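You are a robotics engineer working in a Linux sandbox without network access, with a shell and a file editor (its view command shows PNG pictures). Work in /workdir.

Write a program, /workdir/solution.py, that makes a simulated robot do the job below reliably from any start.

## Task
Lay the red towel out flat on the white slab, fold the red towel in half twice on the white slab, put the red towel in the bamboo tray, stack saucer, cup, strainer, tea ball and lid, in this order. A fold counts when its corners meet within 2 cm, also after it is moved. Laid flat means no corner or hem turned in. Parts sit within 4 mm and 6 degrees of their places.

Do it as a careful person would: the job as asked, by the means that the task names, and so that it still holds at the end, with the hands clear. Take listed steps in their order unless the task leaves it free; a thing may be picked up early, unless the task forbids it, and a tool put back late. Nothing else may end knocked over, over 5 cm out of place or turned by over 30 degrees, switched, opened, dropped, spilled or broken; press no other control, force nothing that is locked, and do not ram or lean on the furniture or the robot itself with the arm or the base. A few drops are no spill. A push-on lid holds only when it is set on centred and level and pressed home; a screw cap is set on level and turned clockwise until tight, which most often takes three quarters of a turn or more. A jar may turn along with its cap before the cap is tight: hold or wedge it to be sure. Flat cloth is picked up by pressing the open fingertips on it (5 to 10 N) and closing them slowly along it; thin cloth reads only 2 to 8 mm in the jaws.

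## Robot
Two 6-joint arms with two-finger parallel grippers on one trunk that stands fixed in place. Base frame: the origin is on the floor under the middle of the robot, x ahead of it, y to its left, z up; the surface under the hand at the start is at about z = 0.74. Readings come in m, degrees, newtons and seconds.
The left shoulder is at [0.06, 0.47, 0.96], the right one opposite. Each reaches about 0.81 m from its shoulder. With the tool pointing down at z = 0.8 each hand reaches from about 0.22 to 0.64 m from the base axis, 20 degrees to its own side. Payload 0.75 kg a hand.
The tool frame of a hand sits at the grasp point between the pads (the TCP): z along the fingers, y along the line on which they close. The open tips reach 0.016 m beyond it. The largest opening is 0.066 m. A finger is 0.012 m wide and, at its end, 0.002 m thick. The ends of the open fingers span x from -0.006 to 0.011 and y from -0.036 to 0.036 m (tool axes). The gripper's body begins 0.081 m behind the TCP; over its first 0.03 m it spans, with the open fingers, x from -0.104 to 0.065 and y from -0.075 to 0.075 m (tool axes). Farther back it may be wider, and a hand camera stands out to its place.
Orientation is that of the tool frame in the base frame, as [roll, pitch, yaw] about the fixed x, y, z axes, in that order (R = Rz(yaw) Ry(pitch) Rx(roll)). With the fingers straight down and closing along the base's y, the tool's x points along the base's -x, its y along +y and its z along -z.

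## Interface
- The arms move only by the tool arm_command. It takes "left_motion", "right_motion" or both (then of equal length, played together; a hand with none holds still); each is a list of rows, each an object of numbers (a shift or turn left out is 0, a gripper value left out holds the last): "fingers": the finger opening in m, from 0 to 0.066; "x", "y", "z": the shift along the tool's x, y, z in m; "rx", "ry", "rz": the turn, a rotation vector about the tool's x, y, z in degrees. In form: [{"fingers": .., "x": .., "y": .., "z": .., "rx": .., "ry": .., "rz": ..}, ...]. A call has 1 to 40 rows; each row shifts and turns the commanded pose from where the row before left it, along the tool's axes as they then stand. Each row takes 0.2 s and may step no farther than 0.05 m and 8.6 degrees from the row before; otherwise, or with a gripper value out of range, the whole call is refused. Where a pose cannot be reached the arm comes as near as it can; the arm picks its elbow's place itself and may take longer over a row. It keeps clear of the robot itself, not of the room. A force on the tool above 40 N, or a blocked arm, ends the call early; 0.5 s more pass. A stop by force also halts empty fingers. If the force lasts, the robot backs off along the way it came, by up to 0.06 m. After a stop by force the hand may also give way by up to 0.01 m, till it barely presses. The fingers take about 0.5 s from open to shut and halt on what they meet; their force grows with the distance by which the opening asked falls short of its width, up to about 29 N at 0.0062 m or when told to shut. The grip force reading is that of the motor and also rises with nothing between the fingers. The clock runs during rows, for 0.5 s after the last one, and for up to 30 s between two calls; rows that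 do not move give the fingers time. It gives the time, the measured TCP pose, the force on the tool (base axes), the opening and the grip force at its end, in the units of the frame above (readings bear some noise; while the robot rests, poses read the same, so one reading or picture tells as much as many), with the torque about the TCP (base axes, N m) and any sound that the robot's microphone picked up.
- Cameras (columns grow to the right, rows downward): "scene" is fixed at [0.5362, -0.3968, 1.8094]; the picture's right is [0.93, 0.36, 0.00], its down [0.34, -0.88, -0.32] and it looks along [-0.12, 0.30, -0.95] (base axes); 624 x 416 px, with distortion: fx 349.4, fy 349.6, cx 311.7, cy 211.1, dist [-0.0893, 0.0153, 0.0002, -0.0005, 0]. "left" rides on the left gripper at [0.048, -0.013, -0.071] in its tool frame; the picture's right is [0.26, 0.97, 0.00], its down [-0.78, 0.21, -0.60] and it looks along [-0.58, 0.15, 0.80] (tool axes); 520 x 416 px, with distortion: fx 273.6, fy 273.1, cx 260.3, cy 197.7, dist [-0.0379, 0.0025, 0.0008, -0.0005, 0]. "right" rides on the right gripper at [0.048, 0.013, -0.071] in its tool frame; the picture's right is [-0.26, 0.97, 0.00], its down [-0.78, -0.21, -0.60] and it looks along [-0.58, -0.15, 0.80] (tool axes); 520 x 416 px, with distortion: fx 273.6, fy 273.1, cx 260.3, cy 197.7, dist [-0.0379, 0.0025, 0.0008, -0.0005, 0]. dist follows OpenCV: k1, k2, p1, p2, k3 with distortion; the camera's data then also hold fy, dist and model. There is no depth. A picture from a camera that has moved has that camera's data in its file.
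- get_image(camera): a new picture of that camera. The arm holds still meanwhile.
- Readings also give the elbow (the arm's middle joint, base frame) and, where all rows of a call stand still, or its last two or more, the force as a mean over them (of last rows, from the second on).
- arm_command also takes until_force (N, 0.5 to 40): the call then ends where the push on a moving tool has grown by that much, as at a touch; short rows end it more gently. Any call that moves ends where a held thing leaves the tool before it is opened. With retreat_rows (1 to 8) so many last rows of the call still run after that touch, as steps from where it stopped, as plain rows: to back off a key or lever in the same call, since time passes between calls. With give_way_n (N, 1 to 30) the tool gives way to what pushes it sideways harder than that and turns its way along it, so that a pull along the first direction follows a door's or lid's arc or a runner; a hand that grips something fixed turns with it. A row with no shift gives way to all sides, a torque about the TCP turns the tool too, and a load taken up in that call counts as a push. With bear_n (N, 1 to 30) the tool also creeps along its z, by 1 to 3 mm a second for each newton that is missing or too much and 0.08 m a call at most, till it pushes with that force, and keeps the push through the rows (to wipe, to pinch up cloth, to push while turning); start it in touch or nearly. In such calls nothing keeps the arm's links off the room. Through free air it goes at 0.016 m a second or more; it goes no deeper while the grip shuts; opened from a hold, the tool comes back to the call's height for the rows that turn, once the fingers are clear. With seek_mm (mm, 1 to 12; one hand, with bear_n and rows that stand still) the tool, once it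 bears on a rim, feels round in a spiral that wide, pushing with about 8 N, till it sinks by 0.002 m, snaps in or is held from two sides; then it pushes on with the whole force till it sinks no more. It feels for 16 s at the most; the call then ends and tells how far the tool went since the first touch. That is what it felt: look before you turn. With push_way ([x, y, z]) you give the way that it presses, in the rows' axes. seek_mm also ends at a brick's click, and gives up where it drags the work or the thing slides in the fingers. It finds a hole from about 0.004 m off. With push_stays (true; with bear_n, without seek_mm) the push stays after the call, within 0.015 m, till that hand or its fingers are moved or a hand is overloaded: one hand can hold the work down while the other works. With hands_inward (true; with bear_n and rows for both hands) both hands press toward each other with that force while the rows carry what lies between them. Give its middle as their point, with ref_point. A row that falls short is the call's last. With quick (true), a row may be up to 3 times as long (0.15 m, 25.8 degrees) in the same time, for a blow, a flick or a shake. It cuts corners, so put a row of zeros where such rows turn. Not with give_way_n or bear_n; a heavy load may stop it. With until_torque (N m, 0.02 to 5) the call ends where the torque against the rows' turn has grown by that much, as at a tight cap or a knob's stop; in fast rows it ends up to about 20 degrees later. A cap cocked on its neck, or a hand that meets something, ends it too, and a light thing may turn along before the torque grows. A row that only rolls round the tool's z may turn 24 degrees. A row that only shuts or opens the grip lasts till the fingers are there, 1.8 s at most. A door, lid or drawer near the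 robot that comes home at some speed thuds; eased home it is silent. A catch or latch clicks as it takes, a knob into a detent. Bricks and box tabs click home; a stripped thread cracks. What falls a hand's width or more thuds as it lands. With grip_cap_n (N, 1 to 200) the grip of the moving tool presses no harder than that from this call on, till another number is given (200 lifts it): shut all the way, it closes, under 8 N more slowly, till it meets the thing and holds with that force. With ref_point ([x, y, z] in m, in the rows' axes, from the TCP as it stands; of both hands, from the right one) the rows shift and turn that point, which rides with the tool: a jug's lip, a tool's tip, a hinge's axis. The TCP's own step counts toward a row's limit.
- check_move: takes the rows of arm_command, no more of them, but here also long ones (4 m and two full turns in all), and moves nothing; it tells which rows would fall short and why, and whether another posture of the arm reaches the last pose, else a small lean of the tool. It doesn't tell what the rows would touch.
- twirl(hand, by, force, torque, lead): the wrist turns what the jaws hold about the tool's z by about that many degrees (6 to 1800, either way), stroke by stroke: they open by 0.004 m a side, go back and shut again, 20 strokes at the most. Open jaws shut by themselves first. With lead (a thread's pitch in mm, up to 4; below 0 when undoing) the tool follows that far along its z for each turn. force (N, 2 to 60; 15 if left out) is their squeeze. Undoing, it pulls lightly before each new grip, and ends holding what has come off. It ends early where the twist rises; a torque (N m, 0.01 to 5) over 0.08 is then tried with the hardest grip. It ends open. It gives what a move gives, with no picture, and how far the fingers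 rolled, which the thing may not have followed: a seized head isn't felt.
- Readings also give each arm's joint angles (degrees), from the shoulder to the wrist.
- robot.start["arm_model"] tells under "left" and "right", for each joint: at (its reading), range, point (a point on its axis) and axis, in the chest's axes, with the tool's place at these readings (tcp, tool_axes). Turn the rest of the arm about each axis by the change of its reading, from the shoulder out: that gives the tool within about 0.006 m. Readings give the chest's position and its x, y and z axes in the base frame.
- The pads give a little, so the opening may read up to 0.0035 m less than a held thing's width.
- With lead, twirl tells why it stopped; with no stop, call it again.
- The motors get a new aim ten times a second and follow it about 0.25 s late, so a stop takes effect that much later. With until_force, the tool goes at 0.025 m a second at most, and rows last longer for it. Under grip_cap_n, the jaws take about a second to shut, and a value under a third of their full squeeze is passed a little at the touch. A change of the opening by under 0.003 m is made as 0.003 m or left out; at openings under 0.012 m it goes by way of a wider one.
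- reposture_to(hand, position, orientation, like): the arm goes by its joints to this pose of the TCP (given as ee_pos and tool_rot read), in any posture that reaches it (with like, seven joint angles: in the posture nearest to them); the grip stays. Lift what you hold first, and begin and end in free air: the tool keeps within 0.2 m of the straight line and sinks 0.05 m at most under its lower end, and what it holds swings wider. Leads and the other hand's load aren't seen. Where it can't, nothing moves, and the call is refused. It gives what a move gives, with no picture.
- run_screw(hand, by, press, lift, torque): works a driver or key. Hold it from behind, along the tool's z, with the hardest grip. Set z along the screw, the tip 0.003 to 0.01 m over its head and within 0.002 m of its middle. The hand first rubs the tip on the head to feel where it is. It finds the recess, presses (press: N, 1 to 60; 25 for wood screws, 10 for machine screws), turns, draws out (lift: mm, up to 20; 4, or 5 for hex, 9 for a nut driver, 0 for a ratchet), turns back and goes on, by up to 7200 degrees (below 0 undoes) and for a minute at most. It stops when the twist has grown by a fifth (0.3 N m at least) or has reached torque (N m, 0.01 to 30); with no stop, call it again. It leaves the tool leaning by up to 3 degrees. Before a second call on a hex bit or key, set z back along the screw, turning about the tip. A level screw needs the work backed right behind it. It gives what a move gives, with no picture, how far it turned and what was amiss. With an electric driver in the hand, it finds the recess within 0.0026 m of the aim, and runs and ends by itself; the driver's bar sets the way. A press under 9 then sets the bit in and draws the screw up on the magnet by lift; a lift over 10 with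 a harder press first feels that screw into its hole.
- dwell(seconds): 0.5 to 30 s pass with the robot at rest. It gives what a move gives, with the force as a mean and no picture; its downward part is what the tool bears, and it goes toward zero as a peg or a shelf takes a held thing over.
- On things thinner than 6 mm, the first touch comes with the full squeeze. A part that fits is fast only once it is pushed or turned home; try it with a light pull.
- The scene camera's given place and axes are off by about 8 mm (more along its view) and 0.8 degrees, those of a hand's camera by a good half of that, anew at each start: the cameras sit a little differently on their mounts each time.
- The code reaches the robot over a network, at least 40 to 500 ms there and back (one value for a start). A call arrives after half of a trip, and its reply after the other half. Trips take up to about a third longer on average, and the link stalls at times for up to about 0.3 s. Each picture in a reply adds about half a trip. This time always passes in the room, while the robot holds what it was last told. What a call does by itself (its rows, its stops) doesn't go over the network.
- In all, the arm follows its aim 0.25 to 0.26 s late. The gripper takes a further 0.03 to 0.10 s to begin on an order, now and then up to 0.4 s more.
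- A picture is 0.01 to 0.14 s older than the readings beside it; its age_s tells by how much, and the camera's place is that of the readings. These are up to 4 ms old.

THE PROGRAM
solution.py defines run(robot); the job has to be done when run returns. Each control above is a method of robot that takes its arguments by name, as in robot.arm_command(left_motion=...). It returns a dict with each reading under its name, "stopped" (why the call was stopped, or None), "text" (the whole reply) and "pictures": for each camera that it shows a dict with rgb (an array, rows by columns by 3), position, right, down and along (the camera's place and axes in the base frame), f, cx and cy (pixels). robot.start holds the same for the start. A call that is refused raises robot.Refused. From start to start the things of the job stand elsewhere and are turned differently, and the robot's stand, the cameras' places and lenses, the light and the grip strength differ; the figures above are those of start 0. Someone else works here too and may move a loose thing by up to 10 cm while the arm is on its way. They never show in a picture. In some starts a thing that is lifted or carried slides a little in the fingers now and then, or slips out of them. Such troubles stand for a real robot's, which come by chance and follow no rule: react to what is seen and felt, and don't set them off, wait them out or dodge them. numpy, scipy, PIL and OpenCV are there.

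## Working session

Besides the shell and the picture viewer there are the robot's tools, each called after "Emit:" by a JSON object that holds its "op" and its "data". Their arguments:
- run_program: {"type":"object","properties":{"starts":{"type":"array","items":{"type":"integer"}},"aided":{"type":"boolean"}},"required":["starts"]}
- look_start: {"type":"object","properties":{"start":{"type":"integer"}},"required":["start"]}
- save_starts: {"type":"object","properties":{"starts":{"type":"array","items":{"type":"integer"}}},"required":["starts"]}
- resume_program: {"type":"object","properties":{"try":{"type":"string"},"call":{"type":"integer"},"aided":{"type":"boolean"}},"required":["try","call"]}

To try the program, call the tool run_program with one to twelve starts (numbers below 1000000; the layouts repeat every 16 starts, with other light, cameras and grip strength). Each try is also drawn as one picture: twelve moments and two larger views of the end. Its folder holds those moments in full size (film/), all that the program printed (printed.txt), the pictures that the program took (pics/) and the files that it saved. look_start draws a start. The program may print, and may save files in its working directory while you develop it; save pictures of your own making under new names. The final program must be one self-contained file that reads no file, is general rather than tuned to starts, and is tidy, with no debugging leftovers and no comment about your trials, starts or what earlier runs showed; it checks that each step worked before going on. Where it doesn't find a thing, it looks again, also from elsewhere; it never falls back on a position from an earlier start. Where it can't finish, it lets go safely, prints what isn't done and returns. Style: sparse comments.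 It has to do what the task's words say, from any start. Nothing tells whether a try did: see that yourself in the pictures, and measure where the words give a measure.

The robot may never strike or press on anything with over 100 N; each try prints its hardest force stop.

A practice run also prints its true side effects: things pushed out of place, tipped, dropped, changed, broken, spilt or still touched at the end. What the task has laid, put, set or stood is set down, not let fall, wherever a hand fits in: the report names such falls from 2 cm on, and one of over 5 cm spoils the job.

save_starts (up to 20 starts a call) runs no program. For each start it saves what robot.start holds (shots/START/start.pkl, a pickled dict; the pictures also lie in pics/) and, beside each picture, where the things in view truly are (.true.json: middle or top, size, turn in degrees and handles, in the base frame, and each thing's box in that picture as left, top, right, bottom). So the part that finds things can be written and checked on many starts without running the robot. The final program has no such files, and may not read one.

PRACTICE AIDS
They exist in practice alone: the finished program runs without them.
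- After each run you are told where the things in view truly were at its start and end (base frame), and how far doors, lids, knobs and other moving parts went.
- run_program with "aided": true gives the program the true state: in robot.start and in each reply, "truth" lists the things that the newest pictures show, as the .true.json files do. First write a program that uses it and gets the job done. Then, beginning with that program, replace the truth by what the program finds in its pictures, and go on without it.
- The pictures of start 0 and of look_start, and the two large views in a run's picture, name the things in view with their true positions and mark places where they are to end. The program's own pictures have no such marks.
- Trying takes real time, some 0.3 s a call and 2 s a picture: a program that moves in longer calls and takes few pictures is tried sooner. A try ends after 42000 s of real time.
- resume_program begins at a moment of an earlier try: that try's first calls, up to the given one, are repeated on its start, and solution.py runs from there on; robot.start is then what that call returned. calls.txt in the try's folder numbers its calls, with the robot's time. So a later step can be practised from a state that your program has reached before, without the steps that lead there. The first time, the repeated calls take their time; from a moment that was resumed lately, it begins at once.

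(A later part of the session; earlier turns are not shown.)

```bash
cd /workdir; cat src/ridge.py src/fold.py src/e63.py
```

```text
# ---------------------------------------------------------------- lifting the towel by a line

ROLL = 36.0
PRESS = 4.5


class Ridge:
    """A line of the towel across the heading yaw, which each hand pinches up at its place to the left of the middle."""

    def __init__(self, rig, middle, yaw, places, lean=0.0):
        self.rig, self.middle, self.yaw, self.places = rig, at(middle, rig.table), yaw, places
        self.tools = {}
        for h, left in places.items():
            inward = -np.copysign(90, left - 0.001)
            tilt = h.tilt_for(self.middle + left * direction(yaw + 90), yaw + inward, lean)
            self.tools[h] = tool(inward, 20 if tilt is None else tilt)

    def poses(self, ahead, height, roll=0.0):
        """The jaws stand across the line, and the fingers point back by roll."""
        poses = {}
        for h, left in self.places.items():
            p = self.middle + ahead * direction(self.yaw) + left * direction(self.yaw + 90) + height * UP
            poses[h] = p, h.ease(p, about_z(np.radians(self.yaw)) @ about_y(np.radians(roll)) @ self.tools[h], 2)
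        return poses

    def move(self, path, **options):
        """Along a path of (way ahead, height, roll, gap). Cloth that shifts in the jaws may stop a call."""
        for _ in range(4):
            if self.rig.go({h: [(*self.poses(*point[:3])[h], point[3]) for point in path] for h in self.places}, **options):
                break
            path = path[min(np.argmin([abs(point[3] - h.gap) for point in path]) for h in self.places):]

    def lead(self, path, step=0.014, **options):
        draw(self.rig, [self.poses(*point) for point in path], step=step, **options)

    def pinch(self, gap, floor, press=PRESS, drift=False):
        """Gathers the cloth that lies in this gap."""
        hands = list(self.places)
        self.move([(0, height, 0, gap) for height in (0.07, 0.025)])
        self.move([(0, floor + 0.01, 0, gap)], step=0.006)
        self.rig.settle(hands, 0.0015, height=0.005)
        self.move([(0, floor, 0, gap)], step=0.005, free=False)
        for h in hands: print('   down', h.name, ((h.tip - h.goal[0]) @ about_z(np.radians(self.yaw)) * 1000).round(1), 'tilt %.0f' % np.degrees(np.arccos(-h.pose[1][2, 2]))) #D
        if drift:
            gap = self.drift(gap, floor)
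        self.move([(0, floor, 0, w) for w in (gap, *np.arange(gap, 0.016, -0.0053), 0.014)], press=press)
        for h in hands * drift: self.rig.look(h, 'half shut') #D
        self.move([(0, floor, 0, 0)] * 2, press=min(press, 2), grip_cap_n=200)
        print('   shut', [(h.gap, h.grip) for h in hands]) #D
        squeeze(self.rig, hands)
        self.show('pinched', []); print('   grip', [h.grip for h in hands]) #D

    def drift(self, gap, floor):
        """Closes the jaws slowly while the cloth slides sideways: the table then can't hold a lower layer back. Gives the gap left."""
        goals, start, aside = {h: [] for h in self.places}, self.middle, direction(self.yaw - 90)
        for row, way in enumerate(np.r_[0, np.linspace(0, 0.052, 13)]):
            self.middle = start + way * aside
            for h, pose in self.poses(0, floor).items():
                goals[h].append((*pose, gap if row < 3 else 0.014))
        self.rig.go(goals, press=8, slant=0.2 * aside, grip_cap_n=7)
        print('   drifted', [(h.gap, h.force[2], ((h.tip - self.poses(0, floor)[h][0]) @ about_z(np.radians(self.yaw)) * 1000).round(1)) for h in self.places]) #D
        return max(h.gap for h in self.places)

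    def spread(self, gap, floor, press=PRESS):
        """Undoes a pinch."""
        self.move([(0, floor, 0, w) for w in np.linspace(0.014, gap, 7)], press=press)
        self.move([(0, height, 0, gap) for height in (0.025, 0.07)], step=0.012)

    def take(self, floor=0.001):
        """Pinches up a single layer and draws it taut."""
        for _ in range(3):
            self.pinch(0.047, floor)
            if all(0.0007 < h.gap < 0.0052 for h in self.places):
                return self.tighten(0.006)
            self.spread(0.047, floor)
        raise Slip

    def peel(self, floor):
        """Pinches up the top layer of folded cloth: under a light touch the lower ones stay. True if that worked."""
        for _ in range(3):
            self.pinch(0.047, floor, 1.0)
            gaps = [h.gap for h in self.places]
            if 0.0007 < min(gaps) and max(gaps) < 0.0028:
                return True
            self.spread(0.047, floor, 2.0)
            floor += 0.0015 * (max(gaps) >= 0.0028) - 0.0025 * (min(gaps) <= 0.0007)
            self.tighten(-0.012 * (max(gaps) >= 0.0028))
        return False

    def tighten(self, by):
        self.places = {h: left - by * h.side for h, left in self.places.items()}

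    def hang(self, length, roll=0.0):
        """Lifts the ridge backward, which drags the front half clear of the table without curling it."""
        self.lead([(-back * length, up * length, back * roll) for back, up in ((0.06, 0.2), (0.27, 0.5), (0.54, 0.75), (0.77, 0.9), (0.85, 1.15))])

    def lay(self, end, yaw, length, rolls, low=0.006):
        """Lays the hanging cloth down, so fast at first that it streams behind and lands with its hems trailing."""
        self.middle, self.yaw = at(end, self.rig.table), yaw
        back, height = -0.125 - 0.9 * length, 0.012 + 1.12 * length
        swing = [(back + 0.12, height - 0.058, rolls[1]), (back + 0.215, 0.84 * length - 0.063, rolls[2])]
        self.lead([(back, height + rise, rolls[0]) for rise in (0.01, 0)], 0.02, rest=3)
        self.show('hang', []); t = self.rig.last['clock'] #D
        self.lead(swing, 0.15, turn=25, quick=True)
        print('   flung %.1f' % (self.rig.last['clock'] - t)); self.show('touch', []) #D
        self.lead(np.linspace(swing[1], [0, low, rolls[3]], 4)[1:], 0.016)

    def steer(self, end, yaw, heights, roll):
        """Draws the ridge along the table to end, turning it to this heading on the way."""
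        path = []
        for self.middle, self.yaw, height in zip(*(np.linspace(a, b, len(heights) + 1)[1:] for a, b in ((self.middle, end), (self.yaw, yaw))), heights):
            path.append(self.poses(0, height, roll))
        draw(self.rig, path, step=0.012, turn=4, free=False)

    def wheel(self, pivot, yaw, height):
        """Draws the ridge round a point (behind it, to its left) to this heading."""
        arm, path = np.array([pivot[0], -pivot[1], 0]), []
        centre = self.middle - about_z(np.radians(self.yaw)) @ arm
        for self.yaw in np.linspace(self.yaw, yaw, 6)[1:]:
            self.middle = centre + about_z(np.radians(self.yaw)) @ arm
            path.append(self.poses(0, height))
        draw(self.rig, path, step=0.012, turn=4, free=False)

    def release(self):
        self.move([astride(out, 0.006 + rise, gap) for gap, out, rise in
                   ((0.012, 0, 0), (0.03, 0, 0), (0.03, 0.018, 0.002), (0.03, 0.036, 0.01), (0.03, 0.042, 0.06))], step=0.01, free=False)

    def show(self, tag, hands=True): #D
        layers(self.rig, tag, self.middle, self.yaw) #D
        for h in (self.places if hands is True else hands): self.rig.look(h, tag) #D


def across(rig, left, right):
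    """The ridge between these points of the short edges."""
    middle, yaw, width = edge_between(left, right)
    return Ridge(rig, middle, yaw + 180, {h: (0.027 - width / 2) * h.side for h in rig.hands})


def astride(ahead, height, gap):
    """The rolled jaws with their lower fingertip there."""
    return ahead - np.cos(np.radians(ROLL)) * gap / 2, height + np.sin(np.radians(ROLL)) * gap / 2, ROLL, gap


# ---------------------------------------------------------------- folding

ASLANT = -50.0      # heading of the strip for the second fold
TOWARD = -95.0      # heading in which the packet is drawn into the tray


def folded(rig, top, size, yaw):
    """The towel as it lies, if it has this size all along its sides."""
    sheet = Sheet(top, size, yaw)
    least, most = {STRIP: ([[-0.0045], [-0.001]], [[0.0105], [0.014]]), PACKET: ([[-0.01], [-0.005]], [[0.0115], [0.0135]])}[size]
    good = np.all((sheet.excess + rig.leeway > least) & (sheet.excess - rig.leeway < most))
    print('CHECK', good, (sheet.excess * 1000).round().astype(int).tolist()); t = layers(rig, 'FOLD', sheet.middle, sheet.yaw, False) #D
    if not good:
        raise Slip
    return sheet


def first_fold(rig, corners):
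    """Pinches the towel up at the middles of its short edges and lays it down toward the robot. Gives the strip."""
    ridge = across(rig, corners[:2].mean(0), corners[2:].mean(0))
    layers(rig, 'flat', ridge.middle, ridge.yaw) #D
    ridge.take()
    ridge.hang(0.125, 30)
    ridge.lay([0.355, ridge.middle[1]], 180.0, 0.12, (45, 30, 25, ROLL))
    ridge.release()
    return folded(rig, stand_back(rig, 0.005), STRIP, 0.0)


def second_fold(rig, strip):
    """Turns the strip till both hands can pinch it up across its middle, and lays it down with the fold left standing."""
    centre = at([near_hem(rig) + 0.165, -0.097], rig.table)
    for _ in range(3):
        if abs(strip.yaw - ASLANT) > 4 or dist(strip.middle, centre) > 0.02:
            strip = turn_strip(rig, strip, centre, ASLANT)
    layers(rig, 'spun', strip.middle, strip.yaw - 90, False) #D
    ridge = Ridge(rig, strip.middle, strip.yaw - 90, {rig.left: 0.015 - SHORT / 4, rig.right: SHORT / 4 - 0.024}, 32)
    ridge.pinch(0.045, 0.005, drift=True)
    if not all(0.0007 < h.gap < 0.007 for h in rig.hands):
        ridge.spread(0.045, 0.005)
        raise Slip
    ridge.tighten(0.003)
    ridge.tools = {h: tool(90 * h.side, 36) for h in rig.hands}
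    ridge.lead([(0, 0.035, 0)])
    ridge.show('raised', [rig.right]) #D
    ridge.hang(0.178, 28)
    ridge.middle, ridge.yaw = at([0.35, min(-0.01, rig.border - 0.2)], rig.table), -172.0
    ridge.lead([(-0.15, 0.225, 0), (-0.02, 0.225, -35)], 0.02)      # bent to and fro, the layers hang close together
    ridge.lay(ridge.middle, ridge.yaw, 0.188, (50, 31, 18, 4), 0.011)
    ridge.show('laid', []) #D
    ridge.wheel((0.12, 0.064), -112.0, 0.014)
    ridge.show('steered', []) #D
    ridge.move([(gap / 2, 0.014, 0, gap) for gap in (0.012, 0.03, 0.05)] + [(0.025, 0.08, 0, 0.05)], step=0.012, free=False)
    ridge.show('freed', [rig.right]) #D
    folded(rig, stand_back(rig, 0.005), PACKET, ridge.yaw)
    return ridge


def stow(rig, ridge):
    """Takes the packet by its raised fold and draws it into the tray over the near rim."""
    centre, yaw = find_tray(rig)
    ridge = Ridge(rig, ridge.middle - 0.006 * direction(ridge.yaw), ridge.yaw, {rig.right: 0.0})
    path = [astride(0.8 * gap, 0.004, gap) for gap in np.linspace(0.048, 0.012, 6)]
    for _ in range(3):
        ridge.move([astride(0.046, height, 0.048) for height in (0.07, 0.015)])
        rig.settle([rig.right], 0.002)
        ridge.move([astride(0.046, 0.004, 0.048)], step=0.005, free=False)
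        ridge.show('before') #D
        ridge.move(path, step=0.006, free=False)
        ridge.move([astride(0.002, 0.006, 0)] * 2, free=False)
        ridge.show('shut'); print('   grip', rig.right.grip) #D
        if holds(rig.right):
            break
        ridge.middle = ridge.middle - 0.006 * direction(ridge.yaw)
    squeeze(rig, [rig.right])
    ridge.steer(centre - 0.2 * direction(yaw), yaw, (0.02, 0.035, 0.05, 0.05), ROLL)
    ridge.show('entry') #D
    ridge.middle = centre
    ridge.lead([(-0.04, 0.05, ROLL), (0.02, 0.04, ROLL), (0.08, 0.014, ROLL)])
    ridge.show('down') #D
    ridge.middle = centre + 0.08 * direction(yaw) + 0.008 * UP
    ridge.release()
    rig.go({rig.right: (*carry(rig.right, centre + [-0.08, 0.035, 0.25], -22, 0), OPEN)}, rest=1)
    folded(rig, with_towel(Top(rig.look(rig.right), centre + 0.012 * UP, 0.2, 0.001)), PACKET, yaw)

def drift(self, gap, floor):
    aside = direction(self.yaw - 90)
    for target, length, lead in V['seg']:
        if target > gap:
            self.move([(0, floor + 0.008, 0, gap), (0, floor + 0.008, 0, target), (0, floor + 0.008, 0, target)], step=0.006, grip_cap_n=200)
            self.rig.settle(list(self.places), 0.0015, height=0.005)
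            self.move([(0, floor, 0, target)], step=0.005, free=False); gap = target
            continue
        goals, start = {h: [] for h in self.places}, self.middle
        for row, way in enumerate(np.r_[0, np.linspace(0, length, int(length / V['v']) + 1)]):
            self.middle = start + way * aside
            for h, pose in self.poses(0, floor).items():
                goals[h].append((*pose, gap if row < lead else target))
        self.rig.go(goals, press=V['N'], slant=0.2 * aside, grip_cap_n=7); gap = target
        print('   drifted', [(h.gap, h.force[2], ((h.tip - self.poses(0, floor)[h][0]) @ about_z(np.radians(self.yaw)) * 1000).round(1)) for h in self.places])
        self.rig.look(self.rig.right, 'seg')
    return max(h.gap for h in self.places)
Ridge.drift = drift
_pinch = Ridge.pinch
Ridge.pinch = lambda self, gap, floor, press=PRESS, drift=False: _pinch(self, V['G'], floor, press, drift)
def job(rig):
    global V
    V = dict(G=0.054, N=8, v=0.0043, seg=[(0.041, 0.026, 3), (0.028, 0.024, 2), (0.014, 0.024, 2)]) | variant()
    resume(rig, '174')
    strip = Sheet(stand_back(rig, 0.004), STRIP, ASLANT)
    try: second_fold(rig, strip)
    except Slip: failed(rig)
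```

```bash
cd /workdir; cat src/base.py src/towel.py src/main.py src/e62.py
```

```text
from functools import cached_property

import numpy as np
import cv2
from scipy import ndimage
from scipy.spatial.transform import Rotation as Rot

TIP = np.array([0.003, 0.0, 0.016])     # middle of the fingertips, tool axes
UPPER, FORE, WRIST = np.array([0.0595, 0.0, 0.3]), 0.3, 0.2
LOW = np.radians([-170, -100, 24, -170, 16, -172])
HIGH = np.radians([170, 68, 174, 170, 123, 172])
BAND = np.radians([0.12, 0.7, 0.4, 0.25, 0.22, 0.15])      # how far friction holds a joint behind its order
STIFF = np.array([45.0, 160, 140, 12, 35, 12])              # N m a radian
BODY_BALLS = [(x, y, -0.089, 0.017) for x in (-0.014, 0.014) for y in (-0.06, -0.03, 0, 0.03, 0.06)] + \
             [(-0.085, 0, -0.115, 0.031), (-0.045, 0, -0.125, 0.02), (0, 0, -0.125, 0.032), (0, 0, -0.16, 0.032)]
FINGER_BALLS = [(0.003, 0.001, 0.011, 0.006), (0.002, 0.005, -0.004, 0.011), (0.001, 0.008, -0.027, 0.018), (0, 0.008, -0.055, 0.027)]
SHUT_FINGERS = np.array([(x, s * y, z) for s in (-1, 1) for xs, y, z in (((-2, 9), 4, 16), ((-12, 14), 17, -14), ((-28, 26), 42, -45)) for x in xs]) / 1000
OPEN = 0.066
SLAB = (0.4, 0.5)
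UP = np.array([0.0, 0.0, 1.0])


class Trouble(Exception):
    pass


class Slip(Exception):
    pass


MISHAPS = (Slip, Trouble, ValueError, IndexError, TypeError, cv2.error)     # the last ones come of pictures that show too little


# ---------------------------------------------------------------- geometry

def unit(v):
    v = np.asarray(v, float)
    return v / max(np.linalg.norm(v), 1e-9)


def dist(a, b):
    return float(np.linalg.norm(np.asarray(a)[:2] - np.asarray(b)[:2]))


def heading(v):
    return np.degrees(np.arctan2(v[1], v[0]))


def direction(deg):
    return np.array([np.cos(np.radians(deg)), np.sin(np.radians(deg)), 0.0])


def wrap(angle, period=360.0):
    return (angle + period / 2) % period - period / 2


def at(p, z):
    return np.array([p[0], p[1], z], float)


def about_y(a):
    c, s = np.cos(a), np.sin(a)
    return np.array([[c, 0, s], [0, 1, 0], [-s, 0, c]])


def about_z(a):
    c, s = np.cos(a), np.sin(a)
    return np.array([[c, -s, 0], [s, c, 0], [0, 0, 1]])


def turned(vector):
    return cv2.Rodrigues(np.array(vector, float))[0]


def turn_between(Ra, Rb):
    return Rot.from_matrix(Ra.T @ Rb).as_rotvec()


def tool(yaw, tilt=0.0, spin=0.0):
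    """Fingers down, leaning by tilt toward the heading yaw and closing across it, then spun about their own axis."""
    return about_z(np.radians(yaw)) @ about_y(np.radians(180 - tilt)) @ about_z(np.radians(spin))


# ---------------------------------------------------------------- arms

class Hand:
    """Poses are those of the fingertips' middle; joint vectors are in radians, without the offsets the motors don't see."""

    def __init__(self, name, start):
        self.name, self.side = name, 1.0 if name == 'left' else -1.0
        self.shoulder = np.array(start['chest position'], float) + start['arm_model'][name]['point'][1]
        self.offset, self.shift = np.zeros(6), np.zeros(3)
        self.mount = self.load = None
        self.read(start)
        self.order = self.aim = self.slack = self.q

    def links(self, q):
        upper = about_z(q[0]) @ about_y(q[1])
        fore = upper @ about_y(q[2])
        R = fore @ about_z(q[3]) @ about_y(q[4]) @ about_z(q[5])
        elbow = self.shoulder + self.shift + upper @ UPPER
        wrist = elbow + FORE * fore[:, 2]
        return elbow, wrist, wrist + WRIST * R[:, 2], R

    def forward(self, q):
        _, _, tcp, R = self.links(q)
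        return tcp + R @ TIP, R

    def inverse(self, tip, R, near):
        w = tip - R @ TIP - WRIST * R[:, 2] - self.shoulder - self.shift
        upper, crook = np.linalg.norm(UPPER), np.arctan2(UPPER[0], UPPER[2])
        bend = np.arccos(np.clip((w @ w - upper ** 2 - FORE ** 2) / (2 * upper * FORE), -1, 1))
        rise = np.arctan2(np.hypot(w[0], w[1]), w[2]) - np.arctan2(FORE * np.sin(bend), upper + FORE * np.cos(bend))
        arm = [np.arctan2(w[1], w[0]), rise - crook, bend + crook]
        M = (about_z(arm[0]) @ about_y(arm[1] + arm[2])).T @ R
        a, b, c = np.arctan2(M[1, 2], M[0, 2]), np.arccos(np.clip(M[2, 2], -1, 1)), np.arctan2(M[2, 1], -M[2, 0])
        return near + wrap(np.array(arm + [a, b, c]) - near, 2 * np.pi)

    def read(self, reply):
        n, s = self.name, -self.side
        j = reply[n + '_joint angles']
        R = Rot.from_euler('xyz', reply[n + '_tool_rot'], degrees=True).as_matrix()
        rough = np.radians([s * j[0], j[1], j[3], s * j[4], j[5], s * j[6]])
        fine = self.inverse(reply[n + '_ee_pos'] + self.shift + R @ TIP, R, rough)
        self.q = fine if np.abs(fine - rough).max() < 0.01 else rough
        self.gap, self.grip = reply[n + '_finger_gap'], reply[n + '_grip_force']
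        self.force = np.array(reply[n + '_ft_force'], float) #D

    def order_for(self, aim, gain=1.0):
        """The order that brings the joints to aim: friction holds each a dead band behind its order, at slack."""
        change = aim - self.slack
        moves = np.abs(change) > 0.15 * BAND
        self.slack = np.where(moves, self.slack + change, self.slack)
        self.order = np.where(moves, self.slack + np.sign(change) * BAND - (1 - gain) * change, self.order)
        self.aim = aim
        return self.order

    def row(self, a, b):
        (_, _, p, R), (_, _, p2, R2) = self.links(a), self.links(b)
        return [*map(float, R.T @ (p2 - p)), *map(float, np.degrees(turn_between(R, R2)))]

    def pushing(self, q, force):
        """The aim at which the soft joints push with this force where the fingertips are held up at q."""
        tip = self.forward(q)[0]
        return q + np.array([(self.forward(q + 1e-4 * e)[0] - tip) @ force for e in np.eye(6)]) / 1e-4 / STIFF

    @property
    def pose(self):
        return self.forward(self.q + self.offset)

    @property
    def tip(self):
        return self.pose[0]

    @property
    def goal(self):
        return self.forward(self.aim + self.offset)

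    def bearing(self, p):
        return heading(np.asarray(p)[:2] - self.shoulder[:2])

    def reaches(self, tip, R, spare=0.0):
        q = self.inverse(np.asarray(tip, float), R, np.array([0, 0, 1, 0, 1.0, 0]))
        return bool(np.all(q > LOW + np.radians(spare)) and np.all(q < HIGH - np.radians(spare)))

    def tilt_for(self, tip, yaw, wish=0.0):
        """The tilt nearest to wish with which tip is reached with ease, or None."""
        tilts = sorted(np.arange(-45.0, 80.0), key=lambda t: abs(t - wish))
        return next((t for t in tilts if self.reaches(tip, tool(yaw, t), 4)), None)

    def lean(self, tip, yaw=None, wish=0.0):
        yaw = self.bearing(tip) if yaw is None else yaw
        tilt = self.tilt_for(tip, yaw, wish)
        if tilt is None:
            raise Trouble(f'the {self.name} hand does not reach {np.round(tip, 2)}')
        return tool(yaw, tilt)

    def ease(self, tip, R, spare=4.0):
        """R, leant toward or away from the shoulder by as little as the reach needs."""
        axis = np.cross(direction(self.bearing(tip)), UP)
        for tilt in sorted(np.radians(np.arange(-60.0, 80.0, 2)), key=abs):
            if self.reaches(tip, turned(tilt * axis) @ R, spare):
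                return turned(tilt * axis) @ R
        raise Trouble(f'the {self.name} hand does not reach {np.round(tip, 2)}')

    def balls(self, tip, R, gap=OPEN):
        """Centres and radii of balls that fill the hand and the forearm."""
        fingers = [(x, s * (gap / 2 + y), z, r) for s in (-1, 1) for x, y, z, r in FINGER_BALLS]
        own = np.array(BODY_BALLS + fingers + [(0.05, -0.013 * self.side, -0.073, 0.017)])
        elbow, wrist, tcp, _ = self.links(self.inverse(np.asarray(tip, float), R, np.array([0, 0, 1, 0, 1.0, 0])))
        return np.r_[tcp + own[:, :3] @ R.T, np.linspace(wrist, elbow, 7)], np.r_[own[:, 3], [0.035] * 7]


def space(a, b):
    """Least distance between two sets of balls."""
    return float((np.linalg.norm(a[0][:, None] - b[0], axis=2) - a[1][:, None] - b[1]).min())


class Rig:
    def __init__(self, robot):
        self.robot = robot
        self.left, self.right = Hand('left', robot.start), Hand('right', robot.start)
        self.hands = (self.left, self.right)
        self.last = robot.start
        self.table = 0.74
        self.scene = self.slab = self.slab_yaw = self.border = self.tray_home = None
        self.white, self.leeway = {}, 0.0

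    def command(self, **arguments):
        """True if all rows were played."""
        try:
            self.last = self.robot.arm_command(**arguments)
        except self.robot.Refused:
            print('!! refused', sys.exc_info()[1]) #D
            return False
        for h in self.hands:
            h.read(self.last)
        return not (self.last['stopped'] or 'short by' in self.last['text'])

    def spacing(self, steps):
        states = {h: steps.get(h, (h.q, None)) for h in self.hands}
        return space(*(h.balls(*h.forward(q + h.offset), opening or h.gap) for h, (q, opening) in states.items()))

    def send(self, tracks, free=True, gain=1.0, **options):
        """tracks: hand -> [(joints, opening)], one a row. True if all rows were played."""
        rows, longest = {h: [] for h in tracks}, np.array([0.045, 7.8]) * (3.28 if options.get('quick') else 1)
        if min(self.spacing(dict(zip(tracks, steps))) for steps in zip(*tracks.values())) < min(self.spacing({}) - 0.004, 0):
            raise Trouble('the hands would meet')
        for steps in zip(*tracks.values()):
            before = {h: h.order for h in tracks}
            moves = {h: h.order_for(aim, gain) - before[h] for h, (aim, _) in zip(tracks, steps)}
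            for n in range(1, 200):
                parts = [[h.row(before[h] + moves[h] * k / n, before[h] + moves[h] * (k + 1) / n) for k in range(n)] for h in tracks]
                if np.all(np.linalg.norm(np.reshape(parts, (-1, 2, 3)), axis=2) < longest):
                    break
            for h, own, (_, opening) in zip(tracks, parts, steps):
                grip = {} if opening is None else {'fingers': float(np.clip(opening, 0, OPEN))}
                rows[h] += [dict(zip(('x', 'y', 'z', 'rx', 'ry', 'rz'), row), **grip) for row in own]
        played = all(self.command(**{h.name + '_motion': r[k:k + 40] for h, r in rows.items()}, **options) for k in range(0, len(rows[h]), 40))
        for h in tracks:
            if not played:
                h.order = h.aim = h.slack = h.q
            elif free:
                h.order, h.slack = h.order + h.q - h.slack, h.q
        return played

    def go(self, goals, step=0.03, turn=6.0, rest=0, press=0.0, slant=0.0, **options):
        """goals: hand -> (tip, rotation, opening) or a list of such; None keeps a value. The hands move together."""
        goals = {h: g if isinstance(g, list) else [g] for h, g in goals.items()}
        tracks = {h: [] for h in goals}
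        now = {h: h.goal for h in goals}
        for k in range(len(next(iter(goals.values())))):
            legs, n = {}, 1
            for h, g in goals.items():
                tip, R, opening = (tuple(g[k]) + (None, None))[:3]
                tip, R = now[h][0] if tip is None else np.asarray(tip, float), now[h][1] if R is None else R
                legs[h] = (*now[h], tip, turn_between(now[h][1], R), opening)
                n = max(n, np.linalg.norm(tip - now[h][0]) / step, np.degrees(np.linalg.norm(legs[h][3])) / turn)
                now[h] = (tip, R)
            n = int(np.ceil(n - 1e-6))
            for h, (a, Ra, b, w, opening) in legs.items():
                for i in range(1, n + 1):
                    near, tip = (tracks[h][-1][0] if tracks[h] else h.aim) + h.offset, a + (b - a) * i / n
                    q = h.inverse(tip, h.ease(tip, Ra @ turned(w * i / n), 0), near)
                    tracks[h].append((q - h.offset, opening))
        if press:
            tracks, options['free'] = {h: [(h.pushing(q, press * (slant - UP)), opening) for q, opening in t] for h, t in tracks.items()}, False
        return self.send({h: t + [t[-1]] * rest for h, t in tracks.items()}, **options)

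    def settle(self, hands, within=0.0015, tries=3, height=None):
        """Repeats the last aim till the fingertips are there, within that much aside and that height."""
        for _ in range(tries):
            off = [h for h in hands if dist(h.tip, h.goal[0]) > within or abs(h.tip[2] - h.goal[0][2]) > (height or within)]
            if off:
                self.send({h: [(h.aim, None)] * 2 for h in off}, gain=0.5)

    def fingers(self, hands, opening, **options):
        """Moves only the fingers, and waits till they stand."""
        for _ in range(6):
            before = [h.gap for h in hands]
            self.command(**{h.name + '_motion': [{'fingers': float(opening)}] for h in hands}, **options)
            if all(abs(h.gap - gap) < 0.0004 or abs(h.gap - opening) < 0.001 for h, gap in zip(hands, before)):
                break

    def picture(self, camera):
        return self.robot.get_image(camera=camera)['pictures'][camera]

    def look(self, hand=None):
        return self.place(View(self.picture(hand.name if hand else 'scene'), hand))

    def place(self, view):
        hand = view.hand
        if self.scene is None:
            return view
        view.white = self.white[hand]
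        view.clear = np.ones(view.rgb.shape[:2], np.uint8)
        if hand:
            _, _, tcp, R = hand.links(hand.q + hand.offset)
            view.p, view.R = tcp + R @ hand.mount[0], R @ hand.mount[1]
            if hand.gap > 0.02:
                view.clear[hand.fingers] = 0
            else:
                cv2.fillConvexPoly(view.clear, cv2.convexHull(view.pixels(tcp + SHUT_FINGERS @ R.T).astype(np.int32)), 0)
        else:
            view.p, view.R = self.scene
        return view


# ---------------------------------------------------------------- handling the towel

BITE = 0.022        # how far inside a corner the fingers close


def holds(h):
    return 0.0007 < h.gap < 0.016


def other(rig, h):
    return rig.right if h is rig.left else rig.left


def nearer_hand(rig, p):
    return min(rig.hands, key=lambda h: dist(h.shoulder, p))


def nearest_x(rig):
    return max(rig.slab[0] - 0.2, 0.245)


def has_room(rig, points):
    """Whether a hand there keeps clear of the robot's stand and the tea things."""
    return (points[..., 0] > nearest_x(rig) - 0.015) & (points[..., 1] < rig.border - 0.03)


def carry(h, p, tilt=0.0, yaw=None):
    p = np.array(p, float)
    return p, h.lean(p, yaw, tilt)


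def draw(rig, path, **options):
    """Moves hands that hold the towel through these poses. Raises Slip if one loses it."""
    for _ in range(3):
        played = rig.go({h: [poses[h] for poses in path] for h in path[0]}, **options)
        if not all(holds(h) for h in path[0]):
            print('   SLIP', [(h.gap, h.tip) for h in path[0]]) #D
            raise Slip
        if played:
            break
        path = path[int(np.argmin([sum(np.linalg.norm(h.tip - poses[h][0]) for h in poses) for poses in path])):]


def with_towel(top):
    if not list(top.outlines()):
        raise Trouble('the towel was not found')
    return top


def overview(rig, height=0.001):
    return with_towel(Top(rig.look(), rig.slab + [0, -0.1, height], 0.56, 0.002))


def stand_back(rig, height=0.001):
    """An overview with the hands out of the way. Notes how far the tea things reach onto the slab."""
    park(rig)
    top = overview(rig, height)
    dark = (top.rgb[..., 0] < 0.6) & top.seen & ~top.shaped(top.cloth, cv2.MORPH_DILATE, 0.012)
    slab = cv2.fillConvexPoly(np.zeros(dark.shape, np.uint8), top.pixels(rectangle(rig.slab, rig.slab_yaw, SLAB, 0)).astype(np.int32), 1)
    patches, count = ndimage.label(top.shaped(dark & (slab > 0), cv2.MORPH_OPEN, 0.014))
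    spans = [top.places(np.argwhere(patches == k + 1)[:, ::-1])[:, 1] - rig.slab[1] for k in range(count)]
    rig.border = rig.slab[1] + max(min([0.24] + [y.min() for y in spans if y.max() > 0.235]), 0.12)
    return top


def facing(h, p, distance=0.12):
    """A pose from which the open fingers point at p."""
    tools = [tool(h.bearing(p), tilt) for tilt in sorted(range(-40, 60, 2), key=abs)]
    R = next((R for R in tools if h.reaches(p - distance * R[:, 2], R, 4)), None)
    if R is None:
        raise Slip
    return p - distance * R[:, 2], R, OPEN


def hover(rig, spots):
    """A close view of each hand's spot."""
    rig.go({h: facing(h, at(p, rig.table)) for h, p in spots.items()})
    return {h: Top(rig.look(h), at(p, rig.table + 0.001), 0.15, 0.001) for h, p in spots.items()}


def squeeze(rig, hands):
    """Jaws that meet soft cloth early stop with little force; shut anew, they press it flat."""
    for _ in range(2):
        weak = [h for h in hands if holds(h) and h.grip < 12]
        if weak:
            rig.go({h: (None, None, h.gap + 0.003) for h in weak}, free=False)
            rig.go({h: (None, None, 0) for h in weak}, rest=1, free=False)


def pinch(rig, poses, force=1.0):
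    """Gathers the cloth with the fingertips on the table, and eases off to shut them."""
    rig.go({h: [(p + 0.05 * UP, R, OPEN), (p + 0.012 * UP, R)] for h, (p, R) in poses.items()})
    rig.settle(poses, 0.002)
    rig.go({h: (p - 0.002 * UP, R) for h, (p, R) in poses.items()}, step=0.005, free=False)
    down = {h: h.aim for h in poses}
    e1 = {h: h.tip - poses[h][0] for h in poses} #D
    for _ in range(3):
        rows = int(max(h.gap for h in poses) / 0.009) + 1
        if rig.send({h: [(h.pushing(down[h], -force * UP), w) for w in [None, *np.linspace(h.gap, 0.014, rows + 1)[1:]]] for h in poses}, free=False):
            break
    for _ in range(3):
        if rig.send({h: [(down[h], 0)] * 2 for h in poses}, free=False):
            break
    g0 = {h: (h.gap, h.grip) for h in poses} #D
    squeeze(rig, poses)
    for h in poses: print('  pinch', h.name, poses[h][0][:2], 'tilt %.0f' % np.degrees(np.arccos(-poses[h][1][2, 2])), 'down', (e1[h] * 1000).round(1), 'shut', ((h.tip - poses[h][0]) * 1000).round(1), 'gap', h.gap, h.grip, g0[h], 't', rig.last['clock']) #D
    return all(holds(h) for h in poses)


def let_go(rig, hands):
    rig.go({h: [(None, None, max(h.gap, 0.012)), (None, None, max(h.gap, 0.024)), (h.tip + 0.05 * UP,),
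                (*carry(h, at(h.tip, max(h.tip[2] + 0.05, rig.table + 0.12))), OPEN)] for h in hands}, step=0.02)


def put_down(rig):
    """Draws what the hands hold down onto the table and lets go."""
    holding = [h for h in rig.hands if holds(h)]
    for hands in [h for h in rig.hands if h not in holding], holding:
        if hands and hands is holding and hands[0].tip[2] > rig.table + 0.04:
            middle = np.mean([h.tip for h in hands], 0)
            end = at([0.3 if middle[0] > 0.42 else 0.5, 0.06 * sum(h.side for h in hands) - 0.02], rig.table + 0.03)
            rig.go({h: (h.tip + end - middle,) for h in hands}, step=0.02, free=False)
        if hands:
            rig.fingers(hands, 0.03)
            rig.go({h: (at(h.tip, max(h.tip[2], rig.table + 0.14)),) for h in hands})
            park(rig, hands)


def slide(rig, start, goal, spots):
    """Moves the towel from start to goal (centre, heading) under fingertips pressed on each hand's spot (ahead, left)."""
    def poses(share, height):
        centre, yaw = (a + share * (b - a) for a, b in zip(start, goal))
        taut = 1 + 0.04 * share * (len(spots) - 1)
        places = {h: at(centre + ahead * direction(yaw) + taut * left * direction(yaw + 90), rig.table + height) for h, (ahead, left) in spots.items()}
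        return {h: (p, h.ease(p, tool(yaw - (start[1] + goal[1]) / 2 - 45 * h.side), 1), 0.03) for h, p in places.items()}

    for height in (0.08, 0.015):
        rig.go(poses(0, height))
    rig.go(poses(0, -0.004), step=0.006, free=False)
    rig.go({h: [poses(share, -0.004)[h] for share in (0.33, 0.67, 1)] for h in spots}, step=0.01, free=False)
    rig.go(poses(1, 0.06), step=0.015)


def pull(rig, sheet, shift):
    """Draws the spread towel along the table by its leading side. Gives it as it lies then."""
    centre, spot = sheet.corners.mean(0), unit(at(shift, 0)) * [0.07, 0.15, 0]
    slide(rig, (centre, 0.0), (centre + shift + 0.008 * unit(shift), 0.0), {nearer_hand(rig, centre + spot + shift): spot[:2]})
    return Sheet(stand_back(rig))


def turn_strip(rig, strip, centre, yaw):
    slide(rig, (strip.middle, strip.yaw), (centre, yaw), {h: (0, 0.13 * h.side) for h in rig.hands})
    return Sheet(stand_back(rig, 0.004), STRIP, yaw)


# ---------------------------------------------------------------- the job

def put_towel_away(rig):
    """Lays the towel flat, folds and stows it, and starts over whenever a step has not come out well."""
    was_flat = False
    for attempt in range(16):
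        if rig.last['clock'] > LIMIT: break #D
        folded_before, was_flat, rig.leeway = was_flat, False, 0.0003 * attempt
        try:
            slide_tray(rig, aside(rig), 0.025)
            corners = flatten(rig, folded_before or attempt % 3 == 2)
            t = truth(rig, reply=rig.seen); print('FLAT', t and t['lies_open'], t and t['top_z'], rig.last['clock']) #D
            was_flat = True
            return stow(rig, second_fold(rig, first_fold(rig, corners)))
        except MISHAPS:
            failed(rig) #D
            put_down(rig)
    raise Trouble('it did not come out neatly folded')


def return_tray(rig):
    if rig.tray_home:
        slide_tray(rig, rig.tray_home, 0.012)
        layers(rig, 'RESULT', *rig.tray_home, False) #D
    park(rig, [rig.right])


def let_go_safely(rig):
    try:
        if rig.left.load:
            set_down(rig, rig.left, rig.left.load[0].home)
        put_down(rig)
    except MISHAPS:
        rig.left.load = None
        rig.fingers(rig.hands, OPEN)


def run(robot):
    rig = Rig(robot)
    rig = RIG #D
    steps = [(survey, 4, 'finding the slab, and with it the whole job'), (put_towel_away, 1, 'folding the towel into the tray'),
             (return_tray, 3, 'putting the tray back'), (stack, 3, 'stacking the tea things'), (park, 1, 'clearing the hands')]
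    for step, tries, what in steps:
        for _ in range(tries):
            try:
                step(rig)
                break
            except MISHAPS as trouble:
                failed(rig) #D
                reason = str(trouble) or 'something slipped'
                let_go_safely(rig)
        else:
            print(f'Not done: {what} ({reason}).')
            if step is survey:
                return

LIMIT, HARD, TEA = 1800, 2100, 2000
class Stop(BaseException): pass
_sb = stand_back
def stand_back(rig, *a):
    if rig.last['clock'] > HARD and not a: raise Stop
    return _sb(rig, *a)
_stack = stack
def stack(rig):
    if rig.last['clock'] < TEA or CUP.home is not None: _stack(rig)
_run = run
def run(robot):
    global RIG
    dog = threading.Timer(8000, lambda: (save(start=robot.start, start0=rig.start0, state=keep(rig)), os._exit(3))); dog.daemon = True; dog.start()
    rig = RIG = Rig(robot); rig.start0 = robot.start
    try:
        _run(robot); rig.look(None, 'end')
        if robot.start.get('truth') and LID.placed: tea_report(rig)
    except Stop: print('STOP')
    finally: save(start=robot.start, start0=rig.start0, state=keep(rig))
```

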